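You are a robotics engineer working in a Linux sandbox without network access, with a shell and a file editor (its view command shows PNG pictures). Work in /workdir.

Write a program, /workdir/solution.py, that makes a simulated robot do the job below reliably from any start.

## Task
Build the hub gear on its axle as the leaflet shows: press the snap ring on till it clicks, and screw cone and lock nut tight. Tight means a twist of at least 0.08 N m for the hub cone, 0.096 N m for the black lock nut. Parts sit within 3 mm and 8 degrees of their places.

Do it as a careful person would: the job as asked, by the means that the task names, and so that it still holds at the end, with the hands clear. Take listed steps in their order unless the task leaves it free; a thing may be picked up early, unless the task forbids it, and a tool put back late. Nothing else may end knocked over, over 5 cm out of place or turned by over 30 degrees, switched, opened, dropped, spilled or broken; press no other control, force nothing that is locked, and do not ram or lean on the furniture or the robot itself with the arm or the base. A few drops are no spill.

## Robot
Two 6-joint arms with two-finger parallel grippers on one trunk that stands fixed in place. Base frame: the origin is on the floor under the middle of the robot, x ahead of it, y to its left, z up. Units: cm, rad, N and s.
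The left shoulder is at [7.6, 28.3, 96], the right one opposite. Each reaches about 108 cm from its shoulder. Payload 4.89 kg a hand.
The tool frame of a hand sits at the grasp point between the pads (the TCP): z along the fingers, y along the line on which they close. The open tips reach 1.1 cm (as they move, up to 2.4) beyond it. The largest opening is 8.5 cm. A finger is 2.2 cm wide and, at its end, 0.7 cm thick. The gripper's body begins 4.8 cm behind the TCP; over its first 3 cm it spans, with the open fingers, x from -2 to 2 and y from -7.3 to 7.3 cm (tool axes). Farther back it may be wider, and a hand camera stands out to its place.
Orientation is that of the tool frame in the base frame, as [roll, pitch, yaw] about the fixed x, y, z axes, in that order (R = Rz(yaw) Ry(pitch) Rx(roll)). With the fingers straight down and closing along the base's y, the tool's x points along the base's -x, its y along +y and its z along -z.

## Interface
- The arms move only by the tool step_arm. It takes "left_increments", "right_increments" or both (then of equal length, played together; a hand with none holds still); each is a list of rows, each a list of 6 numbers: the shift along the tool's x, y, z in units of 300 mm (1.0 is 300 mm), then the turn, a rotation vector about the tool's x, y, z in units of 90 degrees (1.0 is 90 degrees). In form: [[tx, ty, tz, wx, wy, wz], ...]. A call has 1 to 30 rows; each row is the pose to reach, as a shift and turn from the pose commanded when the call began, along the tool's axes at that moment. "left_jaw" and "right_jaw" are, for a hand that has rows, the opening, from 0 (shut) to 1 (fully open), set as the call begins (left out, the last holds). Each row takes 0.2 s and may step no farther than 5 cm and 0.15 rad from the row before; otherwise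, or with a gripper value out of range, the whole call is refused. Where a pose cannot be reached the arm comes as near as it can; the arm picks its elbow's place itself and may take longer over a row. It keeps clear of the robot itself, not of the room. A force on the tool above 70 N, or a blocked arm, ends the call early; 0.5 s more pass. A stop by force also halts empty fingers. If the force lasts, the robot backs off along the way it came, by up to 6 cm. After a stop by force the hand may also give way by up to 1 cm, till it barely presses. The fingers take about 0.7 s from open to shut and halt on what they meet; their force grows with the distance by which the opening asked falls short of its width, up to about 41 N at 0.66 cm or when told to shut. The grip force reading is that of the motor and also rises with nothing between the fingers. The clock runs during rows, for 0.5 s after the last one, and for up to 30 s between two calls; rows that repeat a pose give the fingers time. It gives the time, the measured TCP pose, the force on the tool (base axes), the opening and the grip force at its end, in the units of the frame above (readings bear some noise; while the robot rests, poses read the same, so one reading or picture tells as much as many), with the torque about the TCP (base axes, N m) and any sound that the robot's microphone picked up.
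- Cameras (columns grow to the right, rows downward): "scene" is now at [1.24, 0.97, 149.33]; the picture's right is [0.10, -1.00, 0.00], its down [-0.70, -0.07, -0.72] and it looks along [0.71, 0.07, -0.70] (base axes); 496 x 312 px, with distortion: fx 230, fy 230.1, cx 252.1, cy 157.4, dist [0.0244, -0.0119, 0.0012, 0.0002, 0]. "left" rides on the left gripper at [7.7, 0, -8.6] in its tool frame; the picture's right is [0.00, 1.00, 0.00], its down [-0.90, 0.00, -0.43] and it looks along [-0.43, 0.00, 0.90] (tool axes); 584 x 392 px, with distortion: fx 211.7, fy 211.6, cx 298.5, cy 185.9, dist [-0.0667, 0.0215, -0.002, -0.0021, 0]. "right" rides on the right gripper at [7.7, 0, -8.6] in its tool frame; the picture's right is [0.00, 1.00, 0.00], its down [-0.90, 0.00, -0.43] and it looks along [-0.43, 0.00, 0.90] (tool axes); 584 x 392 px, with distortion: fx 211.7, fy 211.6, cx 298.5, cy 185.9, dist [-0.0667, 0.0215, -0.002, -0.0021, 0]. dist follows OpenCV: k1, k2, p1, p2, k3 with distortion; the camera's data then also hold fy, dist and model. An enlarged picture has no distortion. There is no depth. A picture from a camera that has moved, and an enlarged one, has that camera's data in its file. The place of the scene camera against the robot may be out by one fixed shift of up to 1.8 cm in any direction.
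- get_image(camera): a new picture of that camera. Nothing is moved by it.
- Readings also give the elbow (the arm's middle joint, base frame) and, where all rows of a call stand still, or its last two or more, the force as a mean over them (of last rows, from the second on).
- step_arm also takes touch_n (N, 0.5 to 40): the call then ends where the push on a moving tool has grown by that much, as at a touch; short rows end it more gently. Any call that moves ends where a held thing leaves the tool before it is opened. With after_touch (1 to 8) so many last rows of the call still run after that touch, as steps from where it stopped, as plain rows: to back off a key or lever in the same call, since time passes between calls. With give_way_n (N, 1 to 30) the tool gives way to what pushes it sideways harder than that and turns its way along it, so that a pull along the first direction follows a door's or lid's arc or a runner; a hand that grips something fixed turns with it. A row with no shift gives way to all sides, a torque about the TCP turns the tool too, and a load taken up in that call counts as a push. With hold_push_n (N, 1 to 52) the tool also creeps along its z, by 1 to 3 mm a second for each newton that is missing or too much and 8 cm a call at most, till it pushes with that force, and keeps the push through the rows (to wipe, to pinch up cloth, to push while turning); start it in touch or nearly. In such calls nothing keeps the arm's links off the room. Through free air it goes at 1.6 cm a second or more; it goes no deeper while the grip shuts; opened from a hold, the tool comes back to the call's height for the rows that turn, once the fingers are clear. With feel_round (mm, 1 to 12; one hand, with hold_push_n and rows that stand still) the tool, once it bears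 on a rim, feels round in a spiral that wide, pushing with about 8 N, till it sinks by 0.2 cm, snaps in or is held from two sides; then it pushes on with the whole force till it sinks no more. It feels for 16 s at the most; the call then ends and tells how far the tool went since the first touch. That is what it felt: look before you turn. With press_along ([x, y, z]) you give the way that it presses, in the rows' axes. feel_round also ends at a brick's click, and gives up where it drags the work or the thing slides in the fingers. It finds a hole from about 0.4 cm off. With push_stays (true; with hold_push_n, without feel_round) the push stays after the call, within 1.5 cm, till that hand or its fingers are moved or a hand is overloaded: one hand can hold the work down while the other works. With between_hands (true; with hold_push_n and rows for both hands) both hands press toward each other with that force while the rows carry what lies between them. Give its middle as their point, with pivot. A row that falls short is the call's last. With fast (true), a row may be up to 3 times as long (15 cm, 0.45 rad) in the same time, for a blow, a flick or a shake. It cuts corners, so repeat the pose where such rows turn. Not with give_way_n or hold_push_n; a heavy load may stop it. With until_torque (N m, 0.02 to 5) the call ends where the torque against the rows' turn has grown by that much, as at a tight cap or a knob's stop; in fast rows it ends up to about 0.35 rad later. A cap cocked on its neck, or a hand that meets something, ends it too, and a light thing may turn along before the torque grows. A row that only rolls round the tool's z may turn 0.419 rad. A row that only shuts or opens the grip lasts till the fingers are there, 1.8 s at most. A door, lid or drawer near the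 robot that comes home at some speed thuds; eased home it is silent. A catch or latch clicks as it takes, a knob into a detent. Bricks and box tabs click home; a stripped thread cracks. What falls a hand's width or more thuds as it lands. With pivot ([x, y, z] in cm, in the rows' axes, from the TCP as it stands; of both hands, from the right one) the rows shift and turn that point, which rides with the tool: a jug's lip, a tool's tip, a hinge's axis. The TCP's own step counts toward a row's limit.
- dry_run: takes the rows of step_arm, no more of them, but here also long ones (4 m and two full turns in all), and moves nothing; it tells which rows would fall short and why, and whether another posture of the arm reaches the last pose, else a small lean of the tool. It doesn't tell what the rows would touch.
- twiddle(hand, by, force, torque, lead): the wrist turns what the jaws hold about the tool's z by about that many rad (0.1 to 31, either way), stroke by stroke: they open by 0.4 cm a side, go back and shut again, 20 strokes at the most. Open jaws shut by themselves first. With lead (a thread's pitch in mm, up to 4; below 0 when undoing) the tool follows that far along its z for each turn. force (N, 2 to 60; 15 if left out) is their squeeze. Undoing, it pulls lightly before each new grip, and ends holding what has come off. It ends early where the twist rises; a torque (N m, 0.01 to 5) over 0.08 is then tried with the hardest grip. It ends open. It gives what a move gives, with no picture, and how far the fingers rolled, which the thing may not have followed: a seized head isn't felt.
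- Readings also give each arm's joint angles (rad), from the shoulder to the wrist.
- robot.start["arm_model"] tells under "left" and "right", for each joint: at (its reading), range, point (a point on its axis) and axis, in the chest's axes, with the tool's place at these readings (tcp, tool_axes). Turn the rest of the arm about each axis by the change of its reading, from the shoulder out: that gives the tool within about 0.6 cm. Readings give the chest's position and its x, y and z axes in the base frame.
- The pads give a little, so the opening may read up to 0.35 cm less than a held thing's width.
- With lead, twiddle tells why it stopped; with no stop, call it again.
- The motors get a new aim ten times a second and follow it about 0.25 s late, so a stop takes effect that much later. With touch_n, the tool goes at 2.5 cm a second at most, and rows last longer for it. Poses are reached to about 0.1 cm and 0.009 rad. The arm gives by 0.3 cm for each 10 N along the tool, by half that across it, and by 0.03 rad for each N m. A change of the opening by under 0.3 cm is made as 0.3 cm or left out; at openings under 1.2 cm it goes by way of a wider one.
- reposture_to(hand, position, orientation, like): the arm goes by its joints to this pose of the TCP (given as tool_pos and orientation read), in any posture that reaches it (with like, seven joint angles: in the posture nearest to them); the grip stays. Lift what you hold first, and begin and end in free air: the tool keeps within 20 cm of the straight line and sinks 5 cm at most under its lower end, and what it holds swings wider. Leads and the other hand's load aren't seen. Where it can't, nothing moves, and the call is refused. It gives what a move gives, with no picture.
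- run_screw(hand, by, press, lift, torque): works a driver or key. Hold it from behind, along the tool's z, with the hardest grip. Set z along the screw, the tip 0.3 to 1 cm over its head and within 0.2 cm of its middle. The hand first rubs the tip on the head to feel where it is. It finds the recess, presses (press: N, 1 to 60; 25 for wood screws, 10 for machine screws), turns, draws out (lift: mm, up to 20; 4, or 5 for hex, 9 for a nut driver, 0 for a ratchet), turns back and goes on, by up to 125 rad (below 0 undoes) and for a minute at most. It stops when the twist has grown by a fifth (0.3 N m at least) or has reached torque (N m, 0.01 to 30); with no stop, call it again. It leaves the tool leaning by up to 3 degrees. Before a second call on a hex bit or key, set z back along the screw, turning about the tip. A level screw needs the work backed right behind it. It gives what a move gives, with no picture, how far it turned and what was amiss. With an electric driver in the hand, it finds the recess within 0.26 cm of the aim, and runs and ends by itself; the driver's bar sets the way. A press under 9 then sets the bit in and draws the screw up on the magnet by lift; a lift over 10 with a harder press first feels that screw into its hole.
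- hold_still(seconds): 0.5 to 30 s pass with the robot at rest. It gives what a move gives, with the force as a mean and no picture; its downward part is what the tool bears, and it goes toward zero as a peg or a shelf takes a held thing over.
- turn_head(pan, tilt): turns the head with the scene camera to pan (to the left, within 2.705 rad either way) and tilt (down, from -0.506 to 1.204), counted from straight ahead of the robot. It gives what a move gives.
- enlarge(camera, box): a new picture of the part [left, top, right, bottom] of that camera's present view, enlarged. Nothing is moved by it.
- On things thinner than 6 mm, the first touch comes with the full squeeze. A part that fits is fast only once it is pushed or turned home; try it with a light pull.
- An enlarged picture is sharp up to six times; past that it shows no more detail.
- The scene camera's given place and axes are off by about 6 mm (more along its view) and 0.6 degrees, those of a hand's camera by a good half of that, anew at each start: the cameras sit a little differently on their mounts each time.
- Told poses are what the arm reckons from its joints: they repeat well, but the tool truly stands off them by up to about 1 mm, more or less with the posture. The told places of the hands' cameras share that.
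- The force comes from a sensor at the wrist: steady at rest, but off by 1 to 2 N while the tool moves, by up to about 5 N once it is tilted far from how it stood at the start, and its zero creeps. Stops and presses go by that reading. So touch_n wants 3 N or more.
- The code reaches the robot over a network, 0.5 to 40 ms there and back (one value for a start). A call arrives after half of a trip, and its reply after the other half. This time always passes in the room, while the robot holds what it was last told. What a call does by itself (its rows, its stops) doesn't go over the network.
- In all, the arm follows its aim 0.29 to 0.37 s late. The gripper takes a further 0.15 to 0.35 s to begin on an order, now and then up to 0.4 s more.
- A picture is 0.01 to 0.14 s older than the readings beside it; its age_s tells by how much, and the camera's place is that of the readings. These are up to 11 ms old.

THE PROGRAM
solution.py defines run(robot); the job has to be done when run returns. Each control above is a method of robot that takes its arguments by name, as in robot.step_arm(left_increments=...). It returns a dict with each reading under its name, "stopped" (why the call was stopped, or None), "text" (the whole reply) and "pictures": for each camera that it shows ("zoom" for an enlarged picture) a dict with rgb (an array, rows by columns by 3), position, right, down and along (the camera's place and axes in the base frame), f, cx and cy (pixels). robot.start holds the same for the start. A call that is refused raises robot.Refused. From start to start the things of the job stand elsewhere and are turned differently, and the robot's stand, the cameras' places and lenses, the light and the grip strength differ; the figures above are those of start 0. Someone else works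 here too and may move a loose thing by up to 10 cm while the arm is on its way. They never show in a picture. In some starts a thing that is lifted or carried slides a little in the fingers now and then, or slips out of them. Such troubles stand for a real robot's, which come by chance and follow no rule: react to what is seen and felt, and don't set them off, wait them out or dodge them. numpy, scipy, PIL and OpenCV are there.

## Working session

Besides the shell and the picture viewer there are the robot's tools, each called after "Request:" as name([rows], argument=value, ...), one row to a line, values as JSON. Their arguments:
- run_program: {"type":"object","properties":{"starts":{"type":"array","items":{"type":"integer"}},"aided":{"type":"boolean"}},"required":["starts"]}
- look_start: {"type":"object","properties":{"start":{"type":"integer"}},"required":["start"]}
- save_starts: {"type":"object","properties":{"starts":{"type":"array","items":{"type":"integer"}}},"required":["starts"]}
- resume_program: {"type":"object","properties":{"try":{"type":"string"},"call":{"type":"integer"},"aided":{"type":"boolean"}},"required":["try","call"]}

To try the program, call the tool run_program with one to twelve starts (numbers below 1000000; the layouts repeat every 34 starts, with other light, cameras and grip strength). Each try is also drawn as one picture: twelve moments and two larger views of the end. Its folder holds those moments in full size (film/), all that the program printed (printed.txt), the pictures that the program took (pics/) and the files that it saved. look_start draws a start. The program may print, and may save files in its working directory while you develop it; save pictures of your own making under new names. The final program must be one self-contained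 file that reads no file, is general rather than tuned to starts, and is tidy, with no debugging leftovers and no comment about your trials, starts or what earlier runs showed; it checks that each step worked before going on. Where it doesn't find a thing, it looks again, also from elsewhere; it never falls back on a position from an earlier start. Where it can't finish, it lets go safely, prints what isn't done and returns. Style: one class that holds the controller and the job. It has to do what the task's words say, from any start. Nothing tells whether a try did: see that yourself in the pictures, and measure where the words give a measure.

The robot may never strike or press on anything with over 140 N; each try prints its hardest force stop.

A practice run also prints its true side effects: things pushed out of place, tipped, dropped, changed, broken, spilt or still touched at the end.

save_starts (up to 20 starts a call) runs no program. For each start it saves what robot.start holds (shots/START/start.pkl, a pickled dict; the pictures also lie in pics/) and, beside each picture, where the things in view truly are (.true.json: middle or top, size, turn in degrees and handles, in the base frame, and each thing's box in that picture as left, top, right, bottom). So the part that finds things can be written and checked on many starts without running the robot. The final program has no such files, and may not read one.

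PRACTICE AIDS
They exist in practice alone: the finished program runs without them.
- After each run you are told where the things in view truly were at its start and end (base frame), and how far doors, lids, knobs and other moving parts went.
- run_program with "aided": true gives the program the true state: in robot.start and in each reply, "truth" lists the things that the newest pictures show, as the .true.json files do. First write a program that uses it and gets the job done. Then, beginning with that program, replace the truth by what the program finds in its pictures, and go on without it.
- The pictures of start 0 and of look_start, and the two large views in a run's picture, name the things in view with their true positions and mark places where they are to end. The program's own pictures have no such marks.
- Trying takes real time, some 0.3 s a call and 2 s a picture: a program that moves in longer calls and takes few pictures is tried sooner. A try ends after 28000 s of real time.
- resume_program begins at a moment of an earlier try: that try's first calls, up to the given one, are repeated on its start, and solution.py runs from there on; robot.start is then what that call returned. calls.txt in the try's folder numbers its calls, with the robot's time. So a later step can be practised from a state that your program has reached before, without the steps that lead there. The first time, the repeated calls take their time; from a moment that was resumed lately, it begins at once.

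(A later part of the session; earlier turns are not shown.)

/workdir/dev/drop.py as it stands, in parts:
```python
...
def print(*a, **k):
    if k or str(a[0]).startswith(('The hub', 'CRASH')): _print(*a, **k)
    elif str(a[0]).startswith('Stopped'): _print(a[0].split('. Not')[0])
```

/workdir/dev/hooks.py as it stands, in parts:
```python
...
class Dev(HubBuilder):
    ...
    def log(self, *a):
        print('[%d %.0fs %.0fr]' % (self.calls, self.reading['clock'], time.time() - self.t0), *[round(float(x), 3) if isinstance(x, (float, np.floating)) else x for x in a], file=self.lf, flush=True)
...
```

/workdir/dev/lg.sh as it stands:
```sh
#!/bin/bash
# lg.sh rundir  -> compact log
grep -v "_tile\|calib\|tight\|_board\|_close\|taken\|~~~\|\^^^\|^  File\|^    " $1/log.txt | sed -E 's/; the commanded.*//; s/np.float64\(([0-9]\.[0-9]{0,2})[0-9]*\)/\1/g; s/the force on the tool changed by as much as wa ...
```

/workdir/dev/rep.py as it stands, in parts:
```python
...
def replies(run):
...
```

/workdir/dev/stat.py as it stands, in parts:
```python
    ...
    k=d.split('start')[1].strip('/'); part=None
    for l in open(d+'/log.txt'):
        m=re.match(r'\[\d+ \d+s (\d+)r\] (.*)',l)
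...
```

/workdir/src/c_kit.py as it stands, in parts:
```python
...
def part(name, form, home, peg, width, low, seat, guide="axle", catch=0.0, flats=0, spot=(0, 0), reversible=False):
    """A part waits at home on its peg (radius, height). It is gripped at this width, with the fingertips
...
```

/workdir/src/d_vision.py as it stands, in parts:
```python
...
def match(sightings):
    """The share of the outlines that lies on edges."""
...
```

Request:
run_program(starts=[3,4,5,7,9,11,13,1,15,18,14,6], aided=true)

```text
start 3: the program ran to its end; ended at 2140 s after 935 calls; force stops 0; side effects: none; picture: runs/021_start3/film.png
truly, at the start (base frame, cm): planet carrier middle [96.1, 36.2, 75.4], turned 172.0 degrees; sun gear middle [89.4, 26.6, 76.1], turned -85.0 degrees; planet gear middle [75.9, 16.4, 76.1], turned -85.0 degrees; planet gear middle [75.4, 21.4, 76.1], turned -85.0 degrees; planet gear middle [75.0, 26.4, 76.1], turned -85.0 degrees; planet gear middle [74.5, 31.3, 76.1], turned -85.0 degrees; carrier plate middle [82.1, 18.9, 76.4], turned -85.0 degrees; gear ring middle [83.8, 40.1, 76.3], turned -21.0 degrees; clutch middle [82.0, 26.3, 76.2], turned -85.0 degrees; clutch spring middle [75.1, 11.1, 75.9], turned -52.0 degrees; spring collar middle [76.8, 36.8, 76.2], turned -85.0 degrees; ball ring middle [90.8, -0.9, 75.9], turned -85.0 degrees; ball cage middle [91.9, -9.6, 76.3], turned -85.0 degrees; driver middle [100.9, -20.8, 75.2], turned -25.0 degrees; hub sprocket middle [80.8, -3.0, 76.1], turned -85.0 degrees; lock washer middle [77.4, -14.6, 76.2], turned -85.0 degrees
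truly, at the end (base frame, cm): planet carrier middle [86.7, 9.2, 80.8], turned 94.0 degrees; gear ring middle [86.8, 9.2, 81.6], turned -110.0 degrees; ball ring middle [86.9, 9.2, 83.0], turned -70.0 degrees; driver middle [86.8, 9.2, 84.4], turned 76.0 degrees; hub sprocket middle [86.8, 9.1, 84.5], turned -63.0 degrees; lock washer middle [86.8, 9.2, 86.6], turned -70.0 degrees; snap ring middle [86.8, 9.2, 85.2], turned -86.0 degrees; hub cone middle [86.8, 9.2, 85.8], turned 39.0 degrees; black lock nut middle [86.8, 9.2, 87.1], turned 42.0 degrees; cog middle [84.7, -41.1, 76.2], turned -85.0 degrees; spinner middle [83.0, -34.2, 76.2], turned -85.0 degrees
The hub is built.

start 4: the program ran to its end; ended at 1727 s after 744 calls; force stops 0; side effects: none; picture: runs/021_start4/film.png
truly, at the start (base frame, cm): planet carrier middle [79.9, 50.1, 75.4], turned 77.0 degrees; sun gear middle [75.3, 39.9, 76.1], turned -79.0 degrees; planet gear middle [62.8, 28.4, 76.1], turned -79.0 degrees; planet gear middle [61.9, 33.3, 76.1], turned -79.0 degrees; planet gear middle [60.9, 38.2, 76.1], turned -79.0 degrees; planet gear middle [60.0, 43.1, 76.1], turned -79.0 degrees; carrier plate middle [68.7, 31.5, 76.4], turned -79.0 degrees; gear ring middle [67.8, 53.7, 76.2], turned -70.0 degrees; clutch middle [68.0, 38.8, 76.2], turned -79.0 degrees; clutch spring middle [56.6, 45.7, 75.9], turned 52.0 degrees; spring collar middle [61.7, 48.8, 76.2], turned -79.0 degrees; ball ring middle [75.8, 32.9, 75.9], turned 177.0 degrees; ball cage middle [81.3, 4.1, 76.3], turned -79.0 degrees; driver middle [86.2, -2.6, 76.3], turned -18.0 degrees; hub sprocket middle [69.6, 9.6, 76.1], turned -79.0 degrees; lock washer middle [67.3,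 -2.3, 76.2], turned -79.0 degrees
truly, at the end (base frame, cm): planet carrier middle [74.3, 22.3, 80.8], turned 11.0 degrees; gear ring middle [74.3, 22.3, 81.6], turned -116.0 degrees; ball ring middle [74.3, 22.2, 83.0], turned 163.0 degrees; driver middle [74.3, 22.3, 84.4], turned -3.0 degrees; hub sprocket middle [74.2, 22.3, 84.5], turned -57.0 degrees; lock washer middle [74.2, 22.3, 86.6], turned -65.0 degrees; snap ring middle [74.3, 22.3, 85.2], turned 108.0 degrees; hub cone middle [74.3, 22.3, 85.9], turned -133.0 degrees; black lock nut middle [74.3, 22.3, 87.1], turned -70.0 degrees; bell base middle [82.5, -35.6, 79.6], turned -79.0 degrees; axle stand middle [74.3, 22.3, 81.6], turned -79.0 degrees
The hub is built.

start 5: the program ran to its end; ended at 1376 s after 736 calls; force stops 0; side effects: none; picture: runs/021_start5/film.png
truly, at the start (base frame, cm): planet carrier middle [82.3, 28.9, 76.6], turned -84.0 degrees; sun gear middle [82.3, 35.2, 76.1], turned -84.0 degrees; planet gear middle [69.0, 24.7, 76.1], turned -84.0 degrees; planet gear middle [68.4, 29.7, 76.1], turned -84.0 degrees; planet gear middle [67.9, 34.7, 76.1], turned -84.0 degrees; planet gear middle [67.4, 39.6, 76.1], turned -84.0 degrees; carrier plate middle [75.1, 27.4, 76.4], turned -84.0 degrees; gear ring middle [87.1, 44.8, 75.8], turned -68.0 degrees; clutch middle [74.9, 34.7, 76.2], turned -84.0 degrees; clutch spring middle [76.1, 46.8, 75.9], turned 111.0 degrees; spring collar middle [69.5, 45.2, 76.2], turned -84.0 degrees; ball ring middle [66.7, 18.0, 75.9], turned 24.0 degrees; ball cage middle [85.5, -1.0, 76.3], turned -84.0 degrees; driver middle [86.1, -9.3, 76.3], turned -84.0 degrees; hub sprocket middle [74.3, 5.5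, 76.1], turned -84.0 degrees; lock washer middle [71.1, -6.2, 76.2], turned -84.0 degrees
truly, at the end (base frame, cm): planet carrier middle [80.0, 17.7, 80.8], turned -86.0 degrees; gear ring middle [80.0, 17.7, 81.6], turned -157.0 degrees; spring collar middle [80.0, 17.7, 84.9], turned -99.0 degrees; ball ring middle [80.0, 17.7, 83.0], turned 25.0 degrees; driver middle [80.0, 17.7, 84.4], turned -68.0 degrees; hub sprocket middle [80.1, 17.7, 84.5], turned -84.0 degrees; lock washer middle [71.1, -6.2, 76.2], turned -84.0 degrees; snap ring middle [80.0, 17.7, 85.2], turned -94.0 degrees; hub cone middle [91.4, -5.4, 75.0], turned 35.0 degrees; black lock nut middle [72.7, -11.8, 76.1], turned -84.0 degrees; striker ring middle [80.2, -49.5, 76.2], turned -84.0 degrees; cog middle [78.8, -32.6, 76.2], turned -84.0 degrees; bell base middle [83.6, -40.6, 79.6], turned -84.0 degrees; spinner middle [77.1, -25.7, 76.2], turned -84.0 degrees; bicycle bell board middle [83.2, -40.6, 75.2], turned -84.0 degrees
Stopped: the hub cone could not be fitted

start 7: the program ran to its end; ended at 1001 s after 475 calls; force stops 0; side effects: hg sprocket is still touched; picture: runs/021_start7/film.png
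truly, at the start (base frame, cm): planet carrier middle [101.7, 2.5, 75.4], turned -170.0 degrees; sun gear middle [92.5, -5.6, 76.1], turned -103.0 degrees; planet gear middle [76.4, -11.0, 76.1], turned -103.0 degrees; planet gear middle [77.5, -6.1, 76.1], turned -103.0 degrees; planet gear middle [78.7, -1.2, 76.1], turned -103.0 degrees; planet gear middle [79.9, 3.6, 76.1], turned -103.0 degrees; carrier plate middle [83.1, -10.5, 76.4], turned -103.0 degrees; gear ring middle [89.8, 7.6, 76.3], turned 29.0 degrees; clutch middle [85.3, -3.5, 76.2], turned -103.0 degrees; clutch spring middle [74.5, 0.1, 74.7], turned -171.0 degrees; spring collar middle [83.7, 8.2, 76.2], turned -103.0 degrees; ball ring middle [85.1, -32.1, 75.9], turned -103.0 degrees; ball cage middle [83.3, -40.7, 76.3], turned -103.0 degrees; driver middle [81.1, -48.8, 76.3], turned -103.0 degrees; hub sprocket middle [74.9, -30.9, 76.1], turned -103.0 degrees; lock washer middle [68.0, -40.8, 76.2], turned -103.0 degrees
truly, at the end (base frame, cm): planet carrier middle [99.5, 0.2, 75.6], turned -175.0 degrees; planet gear middle [74.3, -18.6, 75.7], turned 47.0 degrees; carrier plate middle [83.1, -10.5, 76.4], turned -103.0 degrees; gear ring middle [74.7, -23.2, 76.3], turned 14.0 degrees; clutch middle [85.3, -3.5, 76.2], turned -103.0 degrees; clutch spring middle [72.3, -5.0, 74.7], turned 158.0 degrees; ball ring middle [78.1, -15.0, 75.9], turned 32.0 degrees; ball cage middle [83.3, -40.7, 76.3], turned -103.0 degrees; driver middle [81.1, -48.8, 76.3], turned -103.0 degrees; hub sprocket middle [74.9, -30.9, 80.6], turned -103.0 degrees; lock washer middle [68.0, -40.8, 76.2], turned -103.0 degrees; snap ring middle [74.5, -40.3, 76.2], turned -103.0 degrees; hub gear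 board middle [81.4, -20.9, 75.3], turned -103.0 degrees; axle stand middle [84.4, -21.2, 81.6], turned -103.0 degrees; leaflet middle [103.3, -25.6, 87.3], turned -103.0 degrees
Stopped: the planet carrier could not be fitted
CRASH

start 9: the program ran to its end; ended at 2027 s after 999 calls; force stops 0; side effects: none; picture: runs/021_start9/film.png
truly, at the start (base frame, cm): planet carrier middle [91.7, 23.5, 76.6], turned -87.0 degrees; sun gear middle [92.1, 29.8, 76.1], turned -87.0 degrees; planet gear middle [78.2, 20.1, 76.1], turned -87.0 degrees; planet gear middle [77.9, 25.1, 76.1], turned -87.0 degrees; planet gear middle [77.7, 30.1, 76.1], turned -87.0 degrees; planet gear middle [77.4, 35.1, 76.1], turned -87.0 degrees; carrier plate middle [84.5, 22.4, 76.4], turned -87.0 degrees; gear ring middle [96.5, 39.1, 75.9], turned 112.0 degrees; clutch middle [84.7, 29.7, 76.2], turned -87.0 degrees; clutch spring middle [81.8, 44.7, 74.7], turned -86.0 degrees; spring collar middle [79.8, 40.5, 76.2], turned -87.0 degrees; ball ring middle [77.7, 10.3, 75.9], turned 11.0 degrees; ball cage middle [93.2, -6.5, 76.3], turned -87.0 degrees; driver middle [100.6, -16.7, 75.2], turned -100.0 degrees; hub sprocket middle [82.4, 0.6, 76.1], turned -87.0 degrees; lock washer middle [78.5, -10.9, 76.2], turned -87.0 degrees
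truly, at the end (base frame, cm): planet carrier middle [88.8, 12.5, 80.8], turned -89.0 degrees; gear ring middle [88.8, 12.5, 81.6], turned 69.0 degrees; clutch middle [88.8, 12.5, 82.8], turned -89.0 degrees; clutch spring middle [88.8, 12.6, 84.0], turned -31.0 degrees; spring collar middle [88.8, 12.5, 84.9], turned -102.0 degrees; ball ring middle [88.8, 12.5, 83.0], turned 11.0 degrees; ball cage middle [88.8, 12.5, 83.5], turned -129.0 degrees; hub sprocket middle [80.1, 5.7, 75.6], turned -166.0 degrees; lock washer middle [78.8, -8.9, 75.3], turned -102.0 degrees; snap ring middle [80.1, 6.5, 76.3], turned 114.0 degrees; hub cone middle [79.1, -3.8, 75.8], turned 33.0 degrees; black lock nut middle [79.8, -16.6, 76.1], turned -87.0 degrees; hub gear board middle [85.8, 12.0, 75.3], turned -87.0 degrees; spinner middle [83.5, -30.7, 76.2], turned -87.0 degrees; axle stand middle [88.8, 12.5, 81.6], turned -87.0 degrees; thumb lever middle [91.0, -30.1, 76.2], turned -87.0 degrees
Stopped: it slipped out of the fingers

start 11: the program ran to its end; ended at 2019 s after 880 calls; force stops 0; side effects: none; picture: runs/021_start11/film.png
truly, at the start (base frame, cm): planet carrier middle [81.1, 3.1, 76.6], turned -95.0 degrees; sun gear middle [82.3, 9.3, 76.1], turned -95.0 degrees; planet gear middle [67.2, 1.6, 76.1], turned -95.0 degrees; planet gear middle [67.6, 6.6, 76.1], turned -95.0 degrees; planet gear middle [68.1, 11.6, 76.1], turned -95.0 degrees; planet gear middle [68.5, 16.6, 76.1], turned -95.0 degrees; carrier plate middle [73.7, 3.0, 76.4], turned -95.0 degrees; gear ring middle [81.8, 18.4, 76.3], turned -95.0 degrees; clutch middle [75.0, 10.2, 76.2], turned -95.0 degrees; clutch spring middle [74.9, 25.4, 74.7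], turned 24.0 degrees; spring collar middle [71.7, 21.6, 76.2], turned -95.0 degrees; ball ring middle [66.4, -10.0, 75.9], turned 171.0 degrees; ball cage middle [78.4, -26.8, 76.3], turned -95.0 degrees; driver middle [80.4, -37.5, 76.3], turned -83.0 degrees; hub sprocket middle [68.6, -18.3, 76.1], turned -95.0 degrees; lock washer middle [63.2, -29.2, 76.2], turned -95.0 degrees
truly, at the end (base frame, cm): planet carrier middle [76.6, -7.4, 80.8], turned -96.0 degrees; planet gear middle [69.9, -5.6, 75.7], turned 36.0 degrees; carrier plate middle [76.6, -7.3, 81.9], turned -96.0 degrees; gear ring middle [76.6, -7.4, 81.6], turned -110.0 degrees; clutch middle [76.6, -7.3, 82.8], turned -95.0 degrees; clutch spring middle [76.6, -7.4, 84.0], turned 94.0 degrees; spring collar middle [76.6, -7.4, 84.9], turned -110.0 degrees; ball ring middle [76.7, -7.4, 83.0], turned 171.0 degrees; ball cage middle [76.7, -7.4, 83.5], turned -75.0 degrees; driver middle [76.7, -7.4, 84.4], turned -68.0 degrees; hub sprocket middle [76.7, -7.4, 84.5], turned -72.0 degrees; lock washer middle [76.6, -7.4, 86.6], turned -85.0 degrees; snap ring middle [76.7, -7.4, 85.2], turned -92.0 degrees; hub cone middle [76.6, -7.4, 85.8], turned -29.0 degrees; black lock nut middle [76.6, -7.4, 87.1], turned -87.0 degrees; spinner middle [65.3, -49.4, 76.2], turned -95.0 degrees
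The hub is built.

start 13: the program ran to its end; ended at 1309 s after 664 calls; force stops 0; side effects: none; picture: runs/021_start13/film.png
truly, at the start (base frame, cm): planet carrier middle [72.1, 16.0, 76.6], turned 72.0 degrees; sun gear middle [84.4, 35.3, 76.1], turned -84.0 degrees; planet gear middle [71.0, 24.8, 76.1], turned -84.0 degrees; planet gear middle [70.5, 29.8, 76.1], turned -84.0 degrees; planet gear middle [69.9, 34.8, 76.1], turned -84.0 degrees; planet gear middle [69.4, 39.7, 76.1], turned -84.0 degrees; carrier plate middle [77.1, 27.5, 76.4], turned -84.0 degrees; gear ring middle [89.5, 48.7, 75.1], turned -126.0 degrees; clutch middle [77.0, 34.8, 76.2], turned -84.0 degrees; clutch spring middle [73.0, 32.6, 75.9], turned -82.0 degrees; spring collar middle [71.6, 45.3, 76.2], turned -84.0 degrees; ball ring middle [86.2, 7.8, 75.9], turned -84.0 degrees; ball cage middle [87.4, -0.9, 76.3], turned -84.0 degrees; driver middle [85.0, -11.1, 76.3], turned 84.0 degrees; hub sprocket middle [76.2, 5.6, 76.1], turned -84.0 degrees; lock washer middle [73.0, -6.1, 76.2], turned -84.0 degrees
truly, at the end (base frame, cm): planet carrier middle [83.5, 17.8, 80.8], turned 99.0 degrees; sun gear middle [83.5, 17.8, 81.0], turned -106.0 degrees; planet gear middle [82.2, 18.8, 81.0], turned -126.0 degrees; planet gear middle [82.6, 16.5, 81.0], turned -15.0 degrees; planet gear middle [84.8, 16.9, 81.0], turned -104.0 degrees; planet gear middle [84.5, 19.1, 81.0], turned 143.0 degrees; carrier plate middle [71.5, 16.9, 75.6], turned 111.0 degrees; gear ring middle [89.5, 48.7, 75.1], turned -126.0 degrees; clutch middle [77.0, 34.8, 76.2], turned -84.0 degrees; clutch spring middle [72.1, 11.1, 75.9], turned 82.0 degrees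; spring collar middle [73.3, -0.5, 75.4], turned 15.0 degrees; ball ring middle [83.2, 3.5, 75.9], turned 110.0 degrees; ball cage middle [84.2, -5.3, 75.5], turned 109.0 degrees; driver middle [85.0, -11.2, 76.3], turned 84.0 degrees; hub sprocket middle [76.2, 5.6, 76.1], turned -84.0 degrees; lock washer middle [73.0, -6.1, 76.2], turned -84.0 degrees
Stopped: the carrier plate could not be fitted

start 1: the program ran to its end; ended at 1054 s after 521 calls; force stops 0; side effects: none; picture: runs/021_start1/film.png
truly, at the start (base frame, cm): planet carrier middle [89.3, 3.6, 76.6], turned -100.0 degrees; sun gear middle [91.1, 9.7, 76.1], turned -100.0 degrees; planet gear middle [75.3, 3.3, 76.1], turned -100.0 degrees; planet gear middle [76.2, 8.2, 76.1], turned -100.0 degrees; planet gear middle [77.1, 13.1, 76.1], turned -100.0 degrees; planet gear middle [77.9, 18.0, 76.1], turned -100.0 degrees; carrier plate middle [82.0, 4.1, 76.4], turned -100.0 degrees; gear ring middle [97.8, 18.7, 75.9], turned -162.0 degrees; clutch middle [83.8, 11.2, 76.2], turned -100.0 degrees; clutch spring middle [76.4, -3.2, 75.9], turned -100.0 degrees; spring collar middle [81.5, 22.8, 76.2], turned -100.0 degrees; ball ring middle [85.4, -17.3, 75.9], turned -100.0 degrees; ball cage middle [84.2, -26.0, 76.3], turned -100.0 degrees; driver middle [87.6, -37.4, 75.9], turned -73.0 degrees; hub sprocket middle [75.1, -16.7, 76.1], turned -100.0 degrees; lock washer middle [68.9, -27.1, 76.2], turned -100.0 degrees
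truly, at the end (base frame, cm): planet carrier middle [84.0, -6.5, 80.8], turned -101.0 degrees; carrier plate middle [84.0, -6.5, 81.9], turned -101.0 degrees; gear ring middle [83.9, -6.6, 81.6], turned 77.0 degrees; clutch middle [84.0, -6.4, 82.8], turned -101.0 degrees; clutch spring middle [84.0, -6.5, 84.0], turned -106.0 degrees; spring collar middle [84.0, -6.4, 84.9], turned -115.0 degrees; ball ring middle [84.0, -6.6, 83.0], turned -85.0 degrees; ball cage middle [84.1, -26.0, 76.3], turned -90.0 degrees; driver middle [87.6, -37.4, 75.9], turned -73.0 degrees; hub sprocket middle [75.1, -16.7, 76.1], turned -100.0 degrees; lock washer middle [68.9, -27.1, 76.2], turned -100.0 degrees; snap ring middle [75.3, -26.2, 76.2], turned -100.0 degrees; hub cone middle [79.5, -32.0, 75.8], turned 157.0 degrees; black lock nut middle [68.9, -32.9, 76.1], turned -100.0 degrees; hub gear board middle [81.0, -6.3, 75.3], turned -100.0 degrees; axle stand middle [84.0, -6.5, 81.6], turned -100.0 degrees
CRASH

start 15: the program ran to its end; ended at 1474 s after 707 calls; force stops 0; side effects: none; picture: runs/021_start15/film.png
truly, at the start (base frame, cm): planet carrier middle [84.4, 18.0, 76.6], turned -91.0 degrees; sun gear middle [85.2, 24.3, 76.1], turned -91.0 degrees; planet gear middle [70.7, 15.6, 76.1], turned -91.0 degrees; planet gear middle [70.8, 20.6, 76.1], turned -91.0 degrees; planet gear middle [70.9, 25.6, 76.1], turned -91.0 degrees; planet gear middle [71.0, 30.6, 76.1], turned -91.0 degrees; carrier plate middle [77.1, 17.4, 76.4], turned -91.0 degrees; gear ring middle [84.0, 33.3, 76.3], turned -91.0 degrees; clutch middle [77.8, 24.7, 76.2], turned -91.0 degrees; clutch spring middle [90.1, 31.1, 74.7], turned -167.0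 degrees; spring collar middle [73.8, 35.8, 76.2], turned -91.0 degrees; ball ring middle [69.5, 5.2, 75.9], turned -75.0 degrees; ball cage middle [83.8, -12.0, 76.3], turned -91.0 degrees; driver middle [88.7, -20.5, 76.0], turned -109.0 degrees; hub sprocket middle [73.5, -4.2, 76.1], turned -91.0 degrees; lock washer middle [68.8, -15.4, 76.2], turned -91.0 degrees
truly, at the end (base frame, cm): planet carrier middle [80.7, 7.2, 80.8], turned -93.0 degrees; carrier plate middle [80.7, 7.2, 81.9], turned -93.0 degrees; gear ring middle [80.7, 7.3, 81.6], turned -106.0 degrees; clutch middle [80.7, 7.2, 82.8], turned -2.0 degrees; clutch spring middle [90.6, 29.6, 74.7], turned -159.0 degrees; spring collar middle [73.8, 35.8, 76.2], turned -91.0 degrees; ball ring middle [69.5, 5.2, 75.9], turned -75.0 degrees; ball cage middle [83.8, -12.0, 76.3], turned -91.0 degrees; driver middle [73.3, 12.1, 76.3], turned 40.0 degrees; hub sprocket middle [73.5, -4.2, 76.1], turned -91.0 degrees; lock washer middle [73.5, 28.1, 75.3], turned -148.0 degrees; snap ring middle [75.1, -13.5, 76.2], turned -91.0 degrees; hub cone middle [69.9, -9.8, 75.8], turned 29.0 degrees; black lock nut middle [69.7, -21.1, 76.1], turned -91.0 degrees; axle stand middle [80.7, 7.3, 81.6], turned -91.0 degrees; hub gear board middle [77.7, 6.9, 75.3], turned -91.0 degrees
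Stopped: the clutch spring could not be fitted

start 18: the program ran to its end; ended at 1359 s after 654 calls; force stops 0; side effects: none; picture: runs/021_start18/film.png
truly, at the start (base frame, cm): planet carrier middle [64.3, 0.0, 76.6], turned -89.0 degrees; sun gear middle [83.6, 15.2, 76.1], turned -96.0 degrees; planet gear middle [68.3, 7.6, 76.1], turned -96.0 degrees; planet gear middle [68.8, 12.6, 76.1], turned -96.0 degrees; planet gear middle [69.3, 17.6, 76.1], turned -96.0 degrees; planet gear middle [69.8, 22.6, 76.1], turned -96.0 degrees; carrier plate middle [74.9, 9.0, 76.4], turned -96.0 degrees; gear ring middle [83.1, 24.3, 76.3], turned -96.0 degrees; clutch middle [76.2, 16.2, 76.2], turned -96.0 degrees; clutch spring middle [91.9, 25.2, 74.7], turned 171.0 degrees; spring collar middle [73.0, 27.6, 76.2], turned -96.0 degrees; ball ring middle [79.8, -12.1, 75.9], turned -96.0 degrees; ball cage middle [79.3, -20.9, 76.3], turned -96.0 degrees; driver middle [82.4, -30.1, 76.3], turned -16.0 degrees; hub sprocket middle [69.6, -12.3, 76.1], turned -96.0 degrees; lock washer middle [64.1, -23.1, 76.2], turned -96.0 degrees
truly, at the end (base frame, cm): planet carrier middle [77.7, -1.4, 80.8], turned -96.0 degrees; sun gear middle [77.7, -1.4, 81.0], turned -126.0 degrees; planet gear middle [78.9, -0.4, 81.0], turned -51.0 degrees; planet gear middle [76.7, -0.2, 81.0], turned -120.0 degrees; planet gear middle [76.5, -2.4, 81.0], turned -25.0 degrees; planet gear middle [78.7, -2.6, 81.0], turned -141.0 degrees; carrier plate middle [77.7, -1.4, 81.9], turned 174.0 degrees; gear ring middle [77.8, -1.4, 81.6], turned -110.0 degrees; clutch middle [77.7, -1.4, 82.8], turned -96.0 degrees; clutch spring middle [77.6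, -1.4, 84.0], turned 162.0 degrees; spring collar middle [77.7, -1.4, 84.9], turned -108.0 degrees; ball ring middle [77.8, -1.4, 83.0], turned -84.0 degrees; ball cage middle [77.8, -1.4, 83.5], turned -74.0 degrees; driver middle [77.7, -1.4, 84.4], turned 14.0 degrees; hub sprocket middle [71.0, -0.7, 76.3], turned -106.0 degrees; lock washer middle [64.1, -23.1, 76.2], turned -96.0 degrees
Stopped: the hub sprocket could not be fitted

start 14: the program ran to its end; ended at 2185 s after 880 calls; force stops 0; side effects: none; picture: runs/021_start14/film.png
truly, at the start (base frame, cm): planet carrier middle [95.1, 24.5, 76.6], turned -84.0 degrees; sun gear middle [95.2, 30.8, 76.1], turned -84.0 degrees; planet gear middle [81.7, 20.5, 76.1], turned -84.0 degrees; planet gear middle [81.2, 25.4, 76.1], turned -84.0 degrees; planet gear middle [80.7, 30.4, 76.1], turned -84.0 degrees; planet gear middle [80.3, 35.4, 76.1], turned -84.0 degrees; carrier plate middle [87.9, 23.1, 76.4], turned -84.0 degrees; gear ring middle [100.3, 45.3, 75.1], turned 171.0 degrees; clutch middle [87.8, 30.4, 76.2], turned -84.0 degrees; clutch spring middle [78.6, 24.0, 75.9], turned 101.0 degrees; spring collar middle [82.4, 40.9, 76.2], turned -84.0 degrees; ball ring middle [81.0, 12.1, 75.9], turned 166.0 degrees; ball cage middle [98.1, -5.4, 76.3], turned -84.0 degrees; driver middle [106.5, -14.5, 75.2], turned 35.0 degrees; hub sprocket middle [86.9, 1.2, 76.1], turned -84.0 degrees; lock washer middle [83.6, -10.5, 76.2], turned -84.0 degrees
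truly, at the end (base frame, cm): planet carrier middle [92.7, 13.4, 80.8], turned -86.0 degrees; gear ring middle [92.7, 13.4, 81.6], turned 171.0 degrees; ball ring middle [92.7, 13.4, 83.0], turned 166.0 degrees; driver middle [92.8, 13.4, 84.4], turned 49.0 degrees; hub sprocket middle [92.8, 13.4, 84.5], turned 73.0 degrees; lock washer middle [92.7, 13.4, 86.6], turned -70.0 degrees; snap ring middle [92.8, 13.4, 85.2], turned -82.0 degrees; hub cone middle [92.7, 13.4, 85.9], turned -74.0 degrees; black lock nut middle [92.7, 13.4, 87.1], turned -80.0 degrees
The hub is built.

start 6: the program ran to its end; ended at 1067 s after 521 calls; force stops 0; side effects: none; picture: runs/021_start6/film.png
truly, at the start (base frame, cm): planet carrier middle [93.1, 27.2, 76.6], turned -85.0 degrees; sun gear middle [93.2, 33.5, 76.1], turned -85.0 degrees; planet gear middle [79.7, 23.3, 76.1], turned -85.0 degrees; planet gear middle [79.2, 28.2, 76.1], turned -85.0 degrees; planet gear middle [78.8, 33.2, 76.1], turned -85.0 degrees; planet gear middle [78.3, 38.2, 76.1], turned -85.0 degrees; carrier plate middle [85.9, 25.8, 76.4], turned -85.0 degrees; gear ring middle [91.0, 42.4, 76.3], turned -85.0 degrees; clutch middle [85.8, 33.2, 76.2], turned -85.0 degrees; clutch spring middle [96.6, 43.6, 74.7], turned 95.0 degrees; spring collar middle [80.5, 43.7, 76.2], turned -85.0 degrees; ball ring middle [94.7, 6.1, 75.9], turned -85.0 degrees; ball cage middle [95.8, -2.7, 76.3], turned -85.0 degrees; driver middle [100.2, -12.7, 76.3], turned -135.0 degrees; hub sprocket middle [84.7, 3.9, 76.1], turned -85.0 degrees; lock washer middle [81.3, -7.7, 76.2], turned -85.0 degrees
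truly, at the end (base frame, cm): planet carrier middle [90.6, 16.1, 80.8], turned -88.0 degrees; planet gear middle [89.5, 15.0, 81.0], turned -20.0 degrees; planet gear middle [84.8, 22.2, 75.7], turned 18.0 degrees; planet gear middle [91.7, 15.1, 81.0], turned 66.0 degrees; carrier plate middle [90.6, 16.1, 81.9], turned -177.0 degrees; gear ring middle [90.6, 16.2, 81.6], turned -95.0 degrees; clutch middle [90.6, 16.1, 82.8], turned -84.0 degrees; clutch spring middle [90.6, 16.2, 84.0], turned 80.0 degrees; spring collar middle [91.6, 20.3, 77.6], turned -99.0 degrees; ball ring middle [94.7, 6.1, 75.9], turned -85.0 degrees; ball cage middle [95.8, -2.7, 76.3], turned -85.0 degrees; driver middle [100.2, -12.7, 76.3], turned -135.0 degrees; hub sprocket middle [84.7, 3.9, 76.1], turned -85.0 degrees; lock washer middle [81.3, -7.7, 76.2], turned -85.0 degrees; snap ring middle [87.3, -5.2, 76.2], turned -85.0 degrees; hub cone middle [78.8, -15.9, 74.9], turned 128.0 degrees
CRASH
```

```bash
cd /workdir; cat > dev/tr.py <<'E'
# tr.py rundirs -> one line per part that had trouble
import re,sys
for d in sys.argv[1:]:
    print('==',d.split('/')[-1]); ev=[]; part='map'
    def flush():
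        if ev: print('  ',part+':',' '.join(ev))
    for l in open(d+'/log.txt'):
        m=re.match(r'\[(\d+) \d+s \d+r\] +(.*)',l)
        if not m:
            if 'Error' in l and not l.startswith(' '): ev.append(l.strip()[:80])
            continue
        t=m[2]
        if t.startswith('STATE'): flush(); ev=[]; part=m[1]+' '+t[6:]
        elif t.startswith('DROP'): ev.append('DROP z%.0f'%float(t.rstrip(']').split()[-1]))
        elif t.startswith('fell'): ev.append('('+re.sub(r' +',' ',re.sub(r'fell|TRUE|yaw \S+','',t)).strip()+')')
        elif t.startswith('TROUBLE'): ev.append('|'+re.sub(r'the '+part.split(' ',1)[-1]+' ?','',t[8:])[:24])
        elif t.startswith(('PICKED','FAILED','END')): ev.append(t[:6])
    flush()
E
python3 dev/tr.py runs/021_start*
```

```text
== 021_start1
   94 sun gear: DROP z14 ([2.21 5.17] z [0. 1.] tilt 0) |it slipped out of the fi
   256 gear ring: DROP z15 ([1.51 7.48] z [0. 2.2] tilt 0) |it slipped out of the fi
   418 ball cage: DROP z16 ([ 3.37 -19.19] z [0.8 1.3] tilt 0) |it slipped out of the fi |is not to be found ValueError: max() iterable argument is empty
== 021_start11
   69 planet carrier: DROP z10 ([ 3.45 10.82] z [0. 2.7] tilt 0) |it slipped out of the fi
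   152 planet gear 2: DROP z5 ([-10.11 13.12] z [0.4 1.4] tilt 0) |it slipped out of the fi
   210 planet gear 4: |it slipped out of the fi |is not to be found
   373 clutch: DROP z5 ([-3.17 17.46] z [0.6 1.5] tilt 0) |it slipped out of the fi |it slipped out of the fi
   624 hub cone: DROP z8 ([-14.73 -11.68] z [-1.6 1.3] tilt 121) |it slipped out of the fi |could not be taken to th
   765 lock washer: DROP z8 ([-11.41 -23.03] z [0.8 1.3] tilt 5) |it slipped out of the fi
   805 lock nut: END 19
== 021_start13
   192 carrier plate: DROP z6 ([-4.09 9.31] z [-0.2 3.2] tilt 32) |it slipped out of the fi |it slipped out of the fi |does not sit right |slipped out of the finge |the planet carrier is no |the planet carrier is no END 6
   343 clutch spring: DROP z14 ([-6.97 14.54] z [0. 1.4] tilt 0) |it slipped out of the fi PICKED
   400 spring collar: DROP z14 ([-0.86 6.56] z [0. 0.4] tilt 180) |it slipped out of the fi PICKED
   453 ball ring: DROP z7 ([ 3.18 -10.55] z [0. 1.3] tilt 0) |it slipped out of the fi PICKED
   492 ball cage: DROP z5 ([ 2.77 -19.26] z [-0.1 2.3] tilt 21) |it slipped out of the fi PICKED
   548 snap ring: DROP z12 () |it slipped out of the fi PICKED
   581 hub cone: DROP z15 () |it slipped out of the fi |no grip |no grip |no grip |no grip |no grip FAILED
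== 021_start14
   70 planet carrier: DROP z5 ([ 3.63 10.83] z [0. 2.7] tilt 0) |it slipped out of the fi
   257 clutch: DROP z16 ([-3.14 17.44] z [0.6 1.5] tilt 0) |it slipped out of the fi |cannot be brought onto t
   386 clutch spring: DROP z15 ([-2.68 4.02] z [2.2 3.6] tilt 0) |it slipped out of the fi
   454 spring collar: DROP z16 ([-6.58 24.21] z [0. 0.4] tilt 180) |it slipped out of the fi
   536 ball cage: DROP z16 ([-3.82 -8.32] z [-0.1 1.7] tilt 168) |it slipped out of the fi
   624 hub sprocket: DROP z12 ([ -8.88 -10.73] z [-0.3 2.8] tilt 14) |it slipped out of the fi
   791 lock nut: END 19
== 021_start15
   132 planet gear 2: DROP z5 ([-10.13 13.03] z [0.4 1.4] tilt 0) |it slipped out of the fi
   256 clutch: DROP z14 ([0.48 6.81] z [0. 0.9] tilt 0) |it slipped out of the fi
   318 clutch spring: DROP z3 ([ 9.62 22.37] z [-1.2 0.3] tilt 90) |it slipped out of the fi |is not to be found |could not be taken to th |could not be taken to th |could not be taken to th |could not be taken to th END 9
   525 driver: DROP z3 ([ 9.29 -28.85] z [-2. 3.] tilt 25) |it slipped out of the fi |the robot refused a move PICKED
   592 hub cone: DROP z14 ([-10.31 -17.38] z [0. 1.3] tilt 0) |it slipped out of the fi PICKED
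   653 lock washer: DROP z5 ([-10.84 -21.89] z [-0.2 1.5] tilt 36) |it slipped out of the fi PICKED
== 021_start18
   190 carrier plate: DROP z11 ([-5.14 7.51] z [0. 0.9] tilt 0) |it slipped out of the fi
   335 ball ring: DROP z14 ([7.04 1.05] z [-0.1 1.6] tilt 2) |it slipped out of the fi
   451 hub sprocket: DROP z14 ([-4.15 -6.96] z [-0.6 2.9] tilt 161) |it slipped out of the fi |could not be taken to th |could not be taken to th |could not be taken to th |could not be taken to th |could not be taken to th END 14
== 021_start3
   69 planet carrier: DROP z15 ([ 7.23 16.33] z [-0.7 3.7] tilt 12) |it slipped out of the fi
   153 planet gear 1: |it slipped out of the fi
   227 planet gear 4: DROP z5 ([-10.23 23.12] z [0.4 1.4] tilt 0) |it slipped out of the fi
   266 carrier plate: DROP z6 ([-3.9 9.7] z [-0.2 3.3] tilt 32) |it slipped out of the fi
   308 gear ring: DROP z5 ([-0.18 31.05] z [0. 2.2] tilt 0) |it slipped out of the fi |slipped out of the finge
   457 ball cage: DROP z16 ([ 1.04 -14.74] z [0. 0.5] tilt 0) |it slipped out of the fi |could not be taken to th
   546 driver: |it slipped out of the fi
   747 lock nut: DROP z4 () |it slipped out of the fi |does not go on END 19
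== 021_start4
   69 planet carrier: DROP z15 ([0.13 7.22] z [-0.9 5. ] tilt 25) |it slipped out of the fi
   235 carrier plate: DROP z15 ([-3.81 10.1 ] z [0.8 1.7] tilt 0) |it slipped out of the fi
   451 hub sprocket: DROP z15 ([ -6.98 -11.58] z [0.5 1.4] tilt 0) |it slipped out of the fi
   508 snap ring: DROP z5 () |it slipped out of the fi
   650 lock nut: DROP z12 () |it slipped out of the fi END 19
== 021_start5
   94 sun gear: DROP z14 ([ 4.3 17.06] z [0.4 1.4] tilt 0) |it slipped out of the fi |is not to be found
   254 planet gear 2: |it slipped out of the fi
   462 ball cage: DROP z11 ([ 2.19 -18.62] z [-0.4 2.5] tilt 21) |it slipped out of the fi
   501 driver: DROP z5 ([ 3.11 -27.68] z [0. 2.3] tilt 0) |it slipped out of the fi
   552 hub sprocket: DROP z5 ([ -7.11 -11.67] z [0.5 1.4] tilt 0) |it slipped out of the fi
   591 snap ring: DROP z15 () |it slipped out of the fi
   653 hub cone: DROP z10 ([ 8.81 -24.28] z [-1.9 1.6] tilt 120) |it slipped out of the fi |could not be taken to th |could not be taken to th |could not be taken to th |could not be taken to th |could not be taken to th END 16
== 021_start6
   94 sun gear: DROP z15 ([2.86 3.31] z [2.2 3.2] tilt 0) |it slipped out of the fi
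   194 planet gear 3: DROP z14 ([-5.18 6.56] z [0. 1.] tilt 180) |it slipped out of the fi |is not to be found
   311 planet gear 4: DROP z15 ([-5.74 13.54] z [0. 1.] tilt 0) |it slipped out of the fi
   375 carrier plate: |something is in the way 
   450 clutch spring: |could not be taken to th
   497 spring collar: DROP z14 ([1.42 4.05] z [2.2 2.6] tilt 0) |it slipped out of the fi ValueError: max() iterable argument is empty
== 021_start7
   69 planet carrier: DROP z14 ([ 9.7 24.36] z [-1.4 2.1] tilt 6) |it slipped out of the fi |could not be taken to th |could not be taken to th |could not be taken to th |could not be taken to th |could not be taken to th END 0
   155 planet gear 3: DROP z5 ([-10.21 18.18] z [0.4 1.4] tilt 0) |it slipped out of the fi PICKED
   188 gear ring: DROP z5 ([-1.72 29.14] z [0. 2.2] tilt 0) |it slipped out of the fi PICKED
   236 clutch spring: DROP z14 ([-15.55 13. ] z [-1.4 0.5] tilt 90) |it slipped out of the fi |no grip |no grip |no grip |no grip |no grip FAILED
   404 ball ring: DROP z7 ([ 3.17 -10.81] z [-0.2 2.8] tilt 16) |it slipped out of the fi PICKED
   444 hub sprocket: DROP z5 ([ -7.12 -11.62] z [0.5 1.4] tilt 0) |it slipped out of the fi |there is no room to set  FAILED RuntimeError: there is no room to set the hub sprocket down RuntimeError: there is no room to set the hub sprocket down RuntimeError: there is no room to set the hub sprocket down
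== 021_start9
   190 carrier plate: DROP z11 ([-4.14 7.15] z [0. 0.9] tilt 0) |it slipped out of the fi
   248 gear ring: |slipped out of the finge DROP z7 ([ 8.55 26.23] z [-1.5 3.2] tilt 21) |it slipped out of the fi
   346 clutch spring: DROP z15 ([-6.62 31.21] z [0. 1.5] tilt 90) |it slipped out of the fi
   475 driver: DROP z15 ([ 12.5 -18.23] z [-0.9 1.4] tilt 0) |it slipped out of the fi |is not to be found |is not to be found |is not to be found
   687 hub sprocket: |the driver is not where  |the driver is not where  |the driver is not where  |the driver is not where  |the driver is not where  END 14
   796 snap ring: DROP z5 ([ -5.83 -20.4 ] z [-0.2 2.2] tilt 20) |it slipped out of the fi PICKED
   833 hub cone: DROP z10 ([-10.34 -18.37] z [0. 1.3] tilt 0) |it slipped out of the fi PICKED
   876 lock washer: DROP z5 ([-10.97 -20.94] z [0. 0.2] tilt 0) |it slipped out of the fi |is not gripped as meant |is not gripped as meant |is not gripped as meant |is not gripped as meant |is not gripped as meant FAILED
```

```bash
cd /workdir; cat > dev/slips.py <<'E'
import re,sys,glob,numpy as np,pickle
np.set_printoptions(precision=1,suppress=True)
for d in sys.argv[1:]:
    st=eval(open(sorted(glob.glob(d+'/state_*'))[0]).read()); B=np.linalg.inv(np.array(st['board']))
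    R=open(d+'/replies.txt').read().split('## ')[1:]; L=open(d+'/log.txt').read().split('\n')
    for i,r in enumerate(R):
        m=re.search(r'stopped in row (\d+) \((\w+) hand\): the held thing',r)
        if not m: continue
        n=int(r.split()[0]); h=m[2]; rows=re.search(r"increments': \((\d+)",r)[1]
        if '_jaw' in r.split('\n')[0]: continue
        P=lambda r:(B@np.r_[eval(re.search(h+r'_tool_pos: (.*)',r)[1]),1])[:3]
        prev=next(x for x in R[i-1::-1] if h+'_tool_pos' in x)
        after=[l for l in L if l.startswith('[') and l[1].isdigit() and int(l[1:].split()[0])>n]
        part=[l for l in L if 'STATE' in l and int(l[1:].split()[0])<=n][-1].split('STATE')[1]
        f=[re.sub(r'.*?r\] \S+|\s+(?=\s)','',l) for l in after if '_find_' in l][:1]
        print(d.split('/')[-1],n,part,'row',m[1],'/',rows,P(prev),P(r),'thud'*('thud' in r),re.sub(r'(\.\d)\d+',r'\1',str(f)))
E
python3 dev/slips.py runs/01[78]_start* runs/021_start*
```

```text
017_start2 120  planet gear 1 row 9 / 18 [-10.1   8.1   6.8] [-8.3  7.  17.5]  [' 0.0 [-9.6 7.5 -0.0] 0.0']
017_start2 154  planet gear 1 row 16 / 25 [-10.1   8.1   6.8] [-4.2  4.5 17.4] thud [' 0.6 [-5.6 5.3 0.0] 0.0']
018_start10 173  planet gear 4 row 5 / 20 [-10.1  23.    6.9] [-10.1  23.   15.1]  [' 0.8 [-10.1 23.1 0.3] 0.4']
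021_start11 219  planet gear 4 row 15 / 20 [-9.8 23.1  7. ] [-1.9  6.  17.6] thud [' 0.0 [-3.2 4.9 -0.0] 0.0']
021_start11 420  clutch row 8 / 30 [-2.7 17.6  6.5] [-2.6 16.9 16.9] thud [' 0.3 [-3.3 17.4 0.1] 0.0']
021_start13 221  carrier plate row 8 / 30 [-4.2  8.3  6.4] [-7.6  8.4 21.2] thud [' 0.1 [-8.0 8.7 0.9] 10.1']
021_start13 294  carrier plate row 6 / 13 [ 0.1 -0.1  9. ] [ 0.1 -0.1 12.1]  [' 0.4 [-10.6 0.2 0.5] 0.6']
021_start3 162  planet gear 1 row 7 / 19 [-10.2   8.1   6.8] [-10.1   8.1  17.5] thud [' 0.6 [-10.1 8.2 0.4] 1.6']
021_start3 563  driver row 4 / 30 [ 11.2 -31.    5.9] [ 10.2 -31.   11.9]  [' 0.8 [ 10.8 -32.4 -1.1 ] 0.0']
021_start5 263  planet gear 2 row 4 / 16 [-10.5  13.2   6.8] [-10.5  13.1  14.5]  [' 0.8 [-10.2 13.1 0.4] 0.2']
021_start9 262  gear ring row 7 / 7 [ 9.5 26.3  2.5] [ 9.5 26.5  5.7]  [' 0.7 [ 8.7 26.2 -0.3] 17.7']
021_start9 794  hub sprocket row 6 / 7 [-9.1 -5.5 17.4] [-9.  -5.5  6.7]  [' 0.8 [ -5.8 -20.5 0.7] 20.1']
```

```bash
cd /workdir; dev/lg.sh runs/021_start11 | uniq -f2 | sed -n '/STATE planet gear 4/,/STATE carrier plate/p' | tail -n +8 | cut -c1-130; dev/lg.sh runs/021_start13 | uniq -f2 | sed -n '/STATE carrier plate/,/END/p' | tail -n +10 | grep -v "pinch\|level/" | cut -c1-140
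```

```text
219 >> step_arm ['heard: thud', 'stopped in row 15 (left hand): the held thing left the tool
219 TROUBLE it slipped out of the fingers
228 078_find_planet_gear_4 0.01 [-3.27 4.97 -0.00] 0.0
243 candidate [4.25 -3.6 ] 0.44
251 081_find_planet_gear_4 0.01 [4.17 -3.31 2.21 ] 0.0
251 candidate [-0.7 1.95] 0.15
251 candidate [-3.55 -3.75] 0.13
289 candidate [-3.7 -3.6] 0.29
296 084_find_planet_gear_4 0.01 [-3.15 -4.25 2.15] 0.0
296 candidate [3.8 -3.45] 0.29
302 087_find_planet_gear_4 0.04 [3.50 -3.36 2.18] 0.0
302 candidate [3.8 -0.6] 0.17
302 TROUBLE the planet gear 4 is not to be found
308 level/other 0.07 0.77 [-2.20 0.28 0.03] 0.75
308 090_after_planet_gear_4 0.77 [-2.20 0.28 0.03] [0.69 -0.29 0.29] TRUE [-4.22 10.03] z [1.7 2.7] yaw 33 tilt 0
308 PLAN planet gear 4 right lean 5 cost 2.1 gap 0.12 drop 0.1 spare 11.2
310 092_pre_planet_gear_4 0.75 [0.00 -0.01 0. ]
312 down [0.02 -0.00 0.02] [0.4 0.6 0.3] False
313 pinch 1.52 27.4 [0.5 0.4 0.2]
314 grip 1.52 50.9 [0.6 0. 0.4]
316 093_held_planet_gear_4 0.81 [-0.00 -0.03 0.00] [-0.43 0.28 -0.61] TRUE [-4.22 10.03] z [1.7 2.7] yaw 33 tilt 0
318 094_held_planet_gear_4 0.88 [-0.00 0.01 0.00] [0.25 0.82 0.19] TRUE [-4.22 10.03] z [1.7 2.7] yaw 33 tilt 0
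319 095_guide_planet_carrier 0.51 [-0.02 0.01 0.00] 0.57
321 sunk 0.03 0.04 [1.68] [-0.00 0.00] [0.4 0.6 0.4] TRUE [-4.22 10.03] z [1.7 2.7] yaw 33 tilt 0
327 level/other 0.85 0.84 [-0.02 -0.03 0.13] 0.06
327 096_after_planet_gear_4 0.85 [-0.02 -0.03 0.13] [0. 0. -0.14] TRUE [-4.22 10.03] z [1.7 2.7] yaw 33 tilt 0
327 STATE carrier plate
204 TROUBLE it slipped out of the fingers
212 074_find_carrier_plate 0.65 [-4.02 9.55 1.17] 31.83
212 PLAN carrier plate left lean 0 cost 0.7 gap 0.25 drop 0.0 spare 10.4
214 077_pre_carrier_plate 0.62 [0.00 -0.06 0. ]
216 down [-0.02 -0.06 -0.04] [1.2 1.5 0.9] False
218 grip 4.29 44.3 [1.2 1.3 1. ]
220 078_held_carrier_plate 0.67 [0.04 -0.06 -0.02] [-1.27 -1.77 -0.25] TRUE [-3.91 9.19] z [3.3 6.8] yaw -10 tilt 33
221 >> step_arm ['heard: thud', 'stopped in row 8 (left hand): the held thing left the tool
221 TROUBLE it slipped out of the fingers
229 079_find_carrier_plate 0.12 [-8.08 8.76 0.97] 10.11
241 candidate [-9.85 10.05] 0.69
247 082_find_carrier_plate 0.44 [-9.91 9.98 0.77] 11.45
247 PLAN carrier plate left lean 0 cost 0.4 gap 0.29 drop 0.0 spare 10.4
249 085_pre_carrier_plate 0.49 [-0.01 0.01 0. ]
251 down [-0.01 0.02 -0.01] [-0.7 -0.4 0. ] False
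253 grip 4.4 44.1 [-0.7 -0.4 0.2]
255 086_held_carrier_plate 0.43 [-0.05 0.06 0.05] [0.38 0.36 -0.06] TRUE [-9.96 9.92] z [3. 5.1] yaw -35 tilt 168
258 087_held_carrier_plate 0.43 [-0.07 -0.01 0.05] [-0.05 0.46 -0.06] TRUE [0.6 -1.54] z [13.8 14.7] yaw -178 tilt 179
259 088_guide_planet_carrier 0.57 [-0.01 0.00 0.01 ] 0.63
261 >> step_arm ["stopped in row 7 (left hand): touch
261 sunk 7.18 0.59 [6.62, 0.67] [0.01 0.10] [-0.3 0.2 -0.3] TRUE [0.05 -0.07] z [12.7 13.7] yaw -177 tilt 180
262 pushed 0.71 [-0.02 0.09] [-0.7 -0.1 2.9] TRUE [0.05 -0.07] z [6.3 7.2] yaw -177 tilt 179
268 089_after_carrier_plate 0.52 [0.00 0.02 0.64] [0.15 -0.46 0.33] TRUE [0.05 -0.07] z [6.3 7.2] yaw -177 tilt 180
268 TROUBLE the carrier plate does not sit right
274 091_after_carrier_plate 0.49 [0.02 0.04 0.65] [0.38 -0.45 0.48] TRUE [0.05 -0.07] z [6.3 7.2] yaw -177 tilt 180
274 PLAN carrier plate left lean 0 cost 0.0 gap 0.38 drop 0.0 spare 10.4
276 093_pre_carrier_plate 0.45 [0.03 -0.02 0. ]
278 down [-0.00 0.00 -0.01] [-0.2 0. -0.2] False
280 grip 4.29 43.7 [0.1 0.1 0.2]
282 094_held_carrier_plate 0.36 [-0.05 0.01 -0.01 ] [0.04 0.27 -0.09] TRUE [-0.05 -0.06] z [13.7 14.6] yaw -177 tilt 180
284 095_held_carrier_plate 0.37 [0.01 0.00 0.02] [0.08 -0.27 0.17] TRUE [1.53 -0.33] z [13.8 14.7] yaw -177 tilt 179
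285 096_guide_planet_carrier 0.51 [0.02 0.00 0.00] 0.52
287 >> step_arm ["stopped in row 26 (left hand): touch
287 sunk 0.66 0.04 [6.62, 0.67] [0.01 0.02] [-0.3 0. 0.7] TRUE [0.05 -0.07] z [6.3 7.2] yaw -177 tilt 179
288 >> step_arm ["stopped in row 8 (left hand): touch
288 pushed 0.66 [0.01 0.02] [-0.5 -0.1 1.4] TRUE [0.05 -0.07] z [6.3 7.2] yaw -177 tilt 179
289 097_stuck 0
291 >> step_arm ["stopped in row 8 (left hand): touch
291 sunk 0.66 0.04 [6.62, 0.67] [0.02 0.05] [-0.5 -0.3 0.9] TRUE [0.05 -0.07] z [6.3 7.2] yaw -177 tilt 179
292 >> step_arm ["stopped in row 8 (left hand): touch
292 pushed 0.66 [0.02 0.04] [-0.5 -0.4 0.7] TRUE [0.05 -0.07] z [6.3 7.2] yaw -177 tilt 179
293 098_stuck 0
294 >> step_arm ['stopped in row 6 (left hand): the held thing left the tool
295 TROUBLE the carrier plate slipped out of the fingers
301 099_after_carrier_plate 0.41 [1.58 -0.02 0.66] [-0.42 0.90 1.10] TRUE [1.55 -0.23] z [6.3 7.2] yaw -175 tilt 180
301 PLAN carrier plate left lean 0 cost 0.0 gap 0.38 drop 0.0 spare 10.4
303 101_pre_carrier_plate 0.48 [0.00 -0.01 0. ]
305 down [-0.02 0.00 0.01] [-0.3 -0.3 0.9] False
307 grip 4.29 43.7 [-0.2 -0.5 0.5]
309 102_held_carrier_plate 0.35 [-0.00 0.02 -0.03] [-0.33 -0.03 -0.34] TRUE [1.55 -0.23] z [13.7 14.7] yaw -176 tilt 179
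311 103_held_carrier_plate 0.45 [-0.06 0.03 0.12] [0.35 -0.24 -0.35 ] TRUE [1.55 -0.23] z [13.9 14.8] yaw -177 tilt 179
312 104_guide_planet_carrier 0.15 [-0.42 -0.15 0.00] -9.86
312 TROUBLE the planet carrier is not where it was
313 ASIDE [-10.5 0.23] 0.60 180.0
324 105_find_carrier_plate 0.46 [-10.63 0.22 0.56] 0.61
324 PLAN carrier plate left lean 0 cost 0.0 gap 0.33 drop 0.0 spare 10.4
326 108_pre_carrier_plate 0.40 [0.04 0.01 0. ]
328 down [-0.03 0.03 0.02] [-0.4 -0.6 0.2] False
330 grip 4.29 43.9 [-0.2 -0.3 0.2]
332 109_held_carrier_plate 0.39 [-0.01 0.01 -0.00] [0.27 -0.98 -0.12 ] TRUE [-10.58 0.14] z [3.5 4.4] yaw 14 tilt 180
334 110_held_carrier_plate 0.34 [-0.01 0.00 0.02] [-0.09 0.01 -0.13] TRUE [1.45 -0.22] z [13.9 14.8] yaw 3 tilt 179
335 111_guide_planet_carrier 0.15 [-0.44 -0.13 -0. ] -11.22
335 TROUBLE the planet carrier is not where it was
336 ASIDE [-10.5 0.23] 0.86 180.0
343 END 6
```

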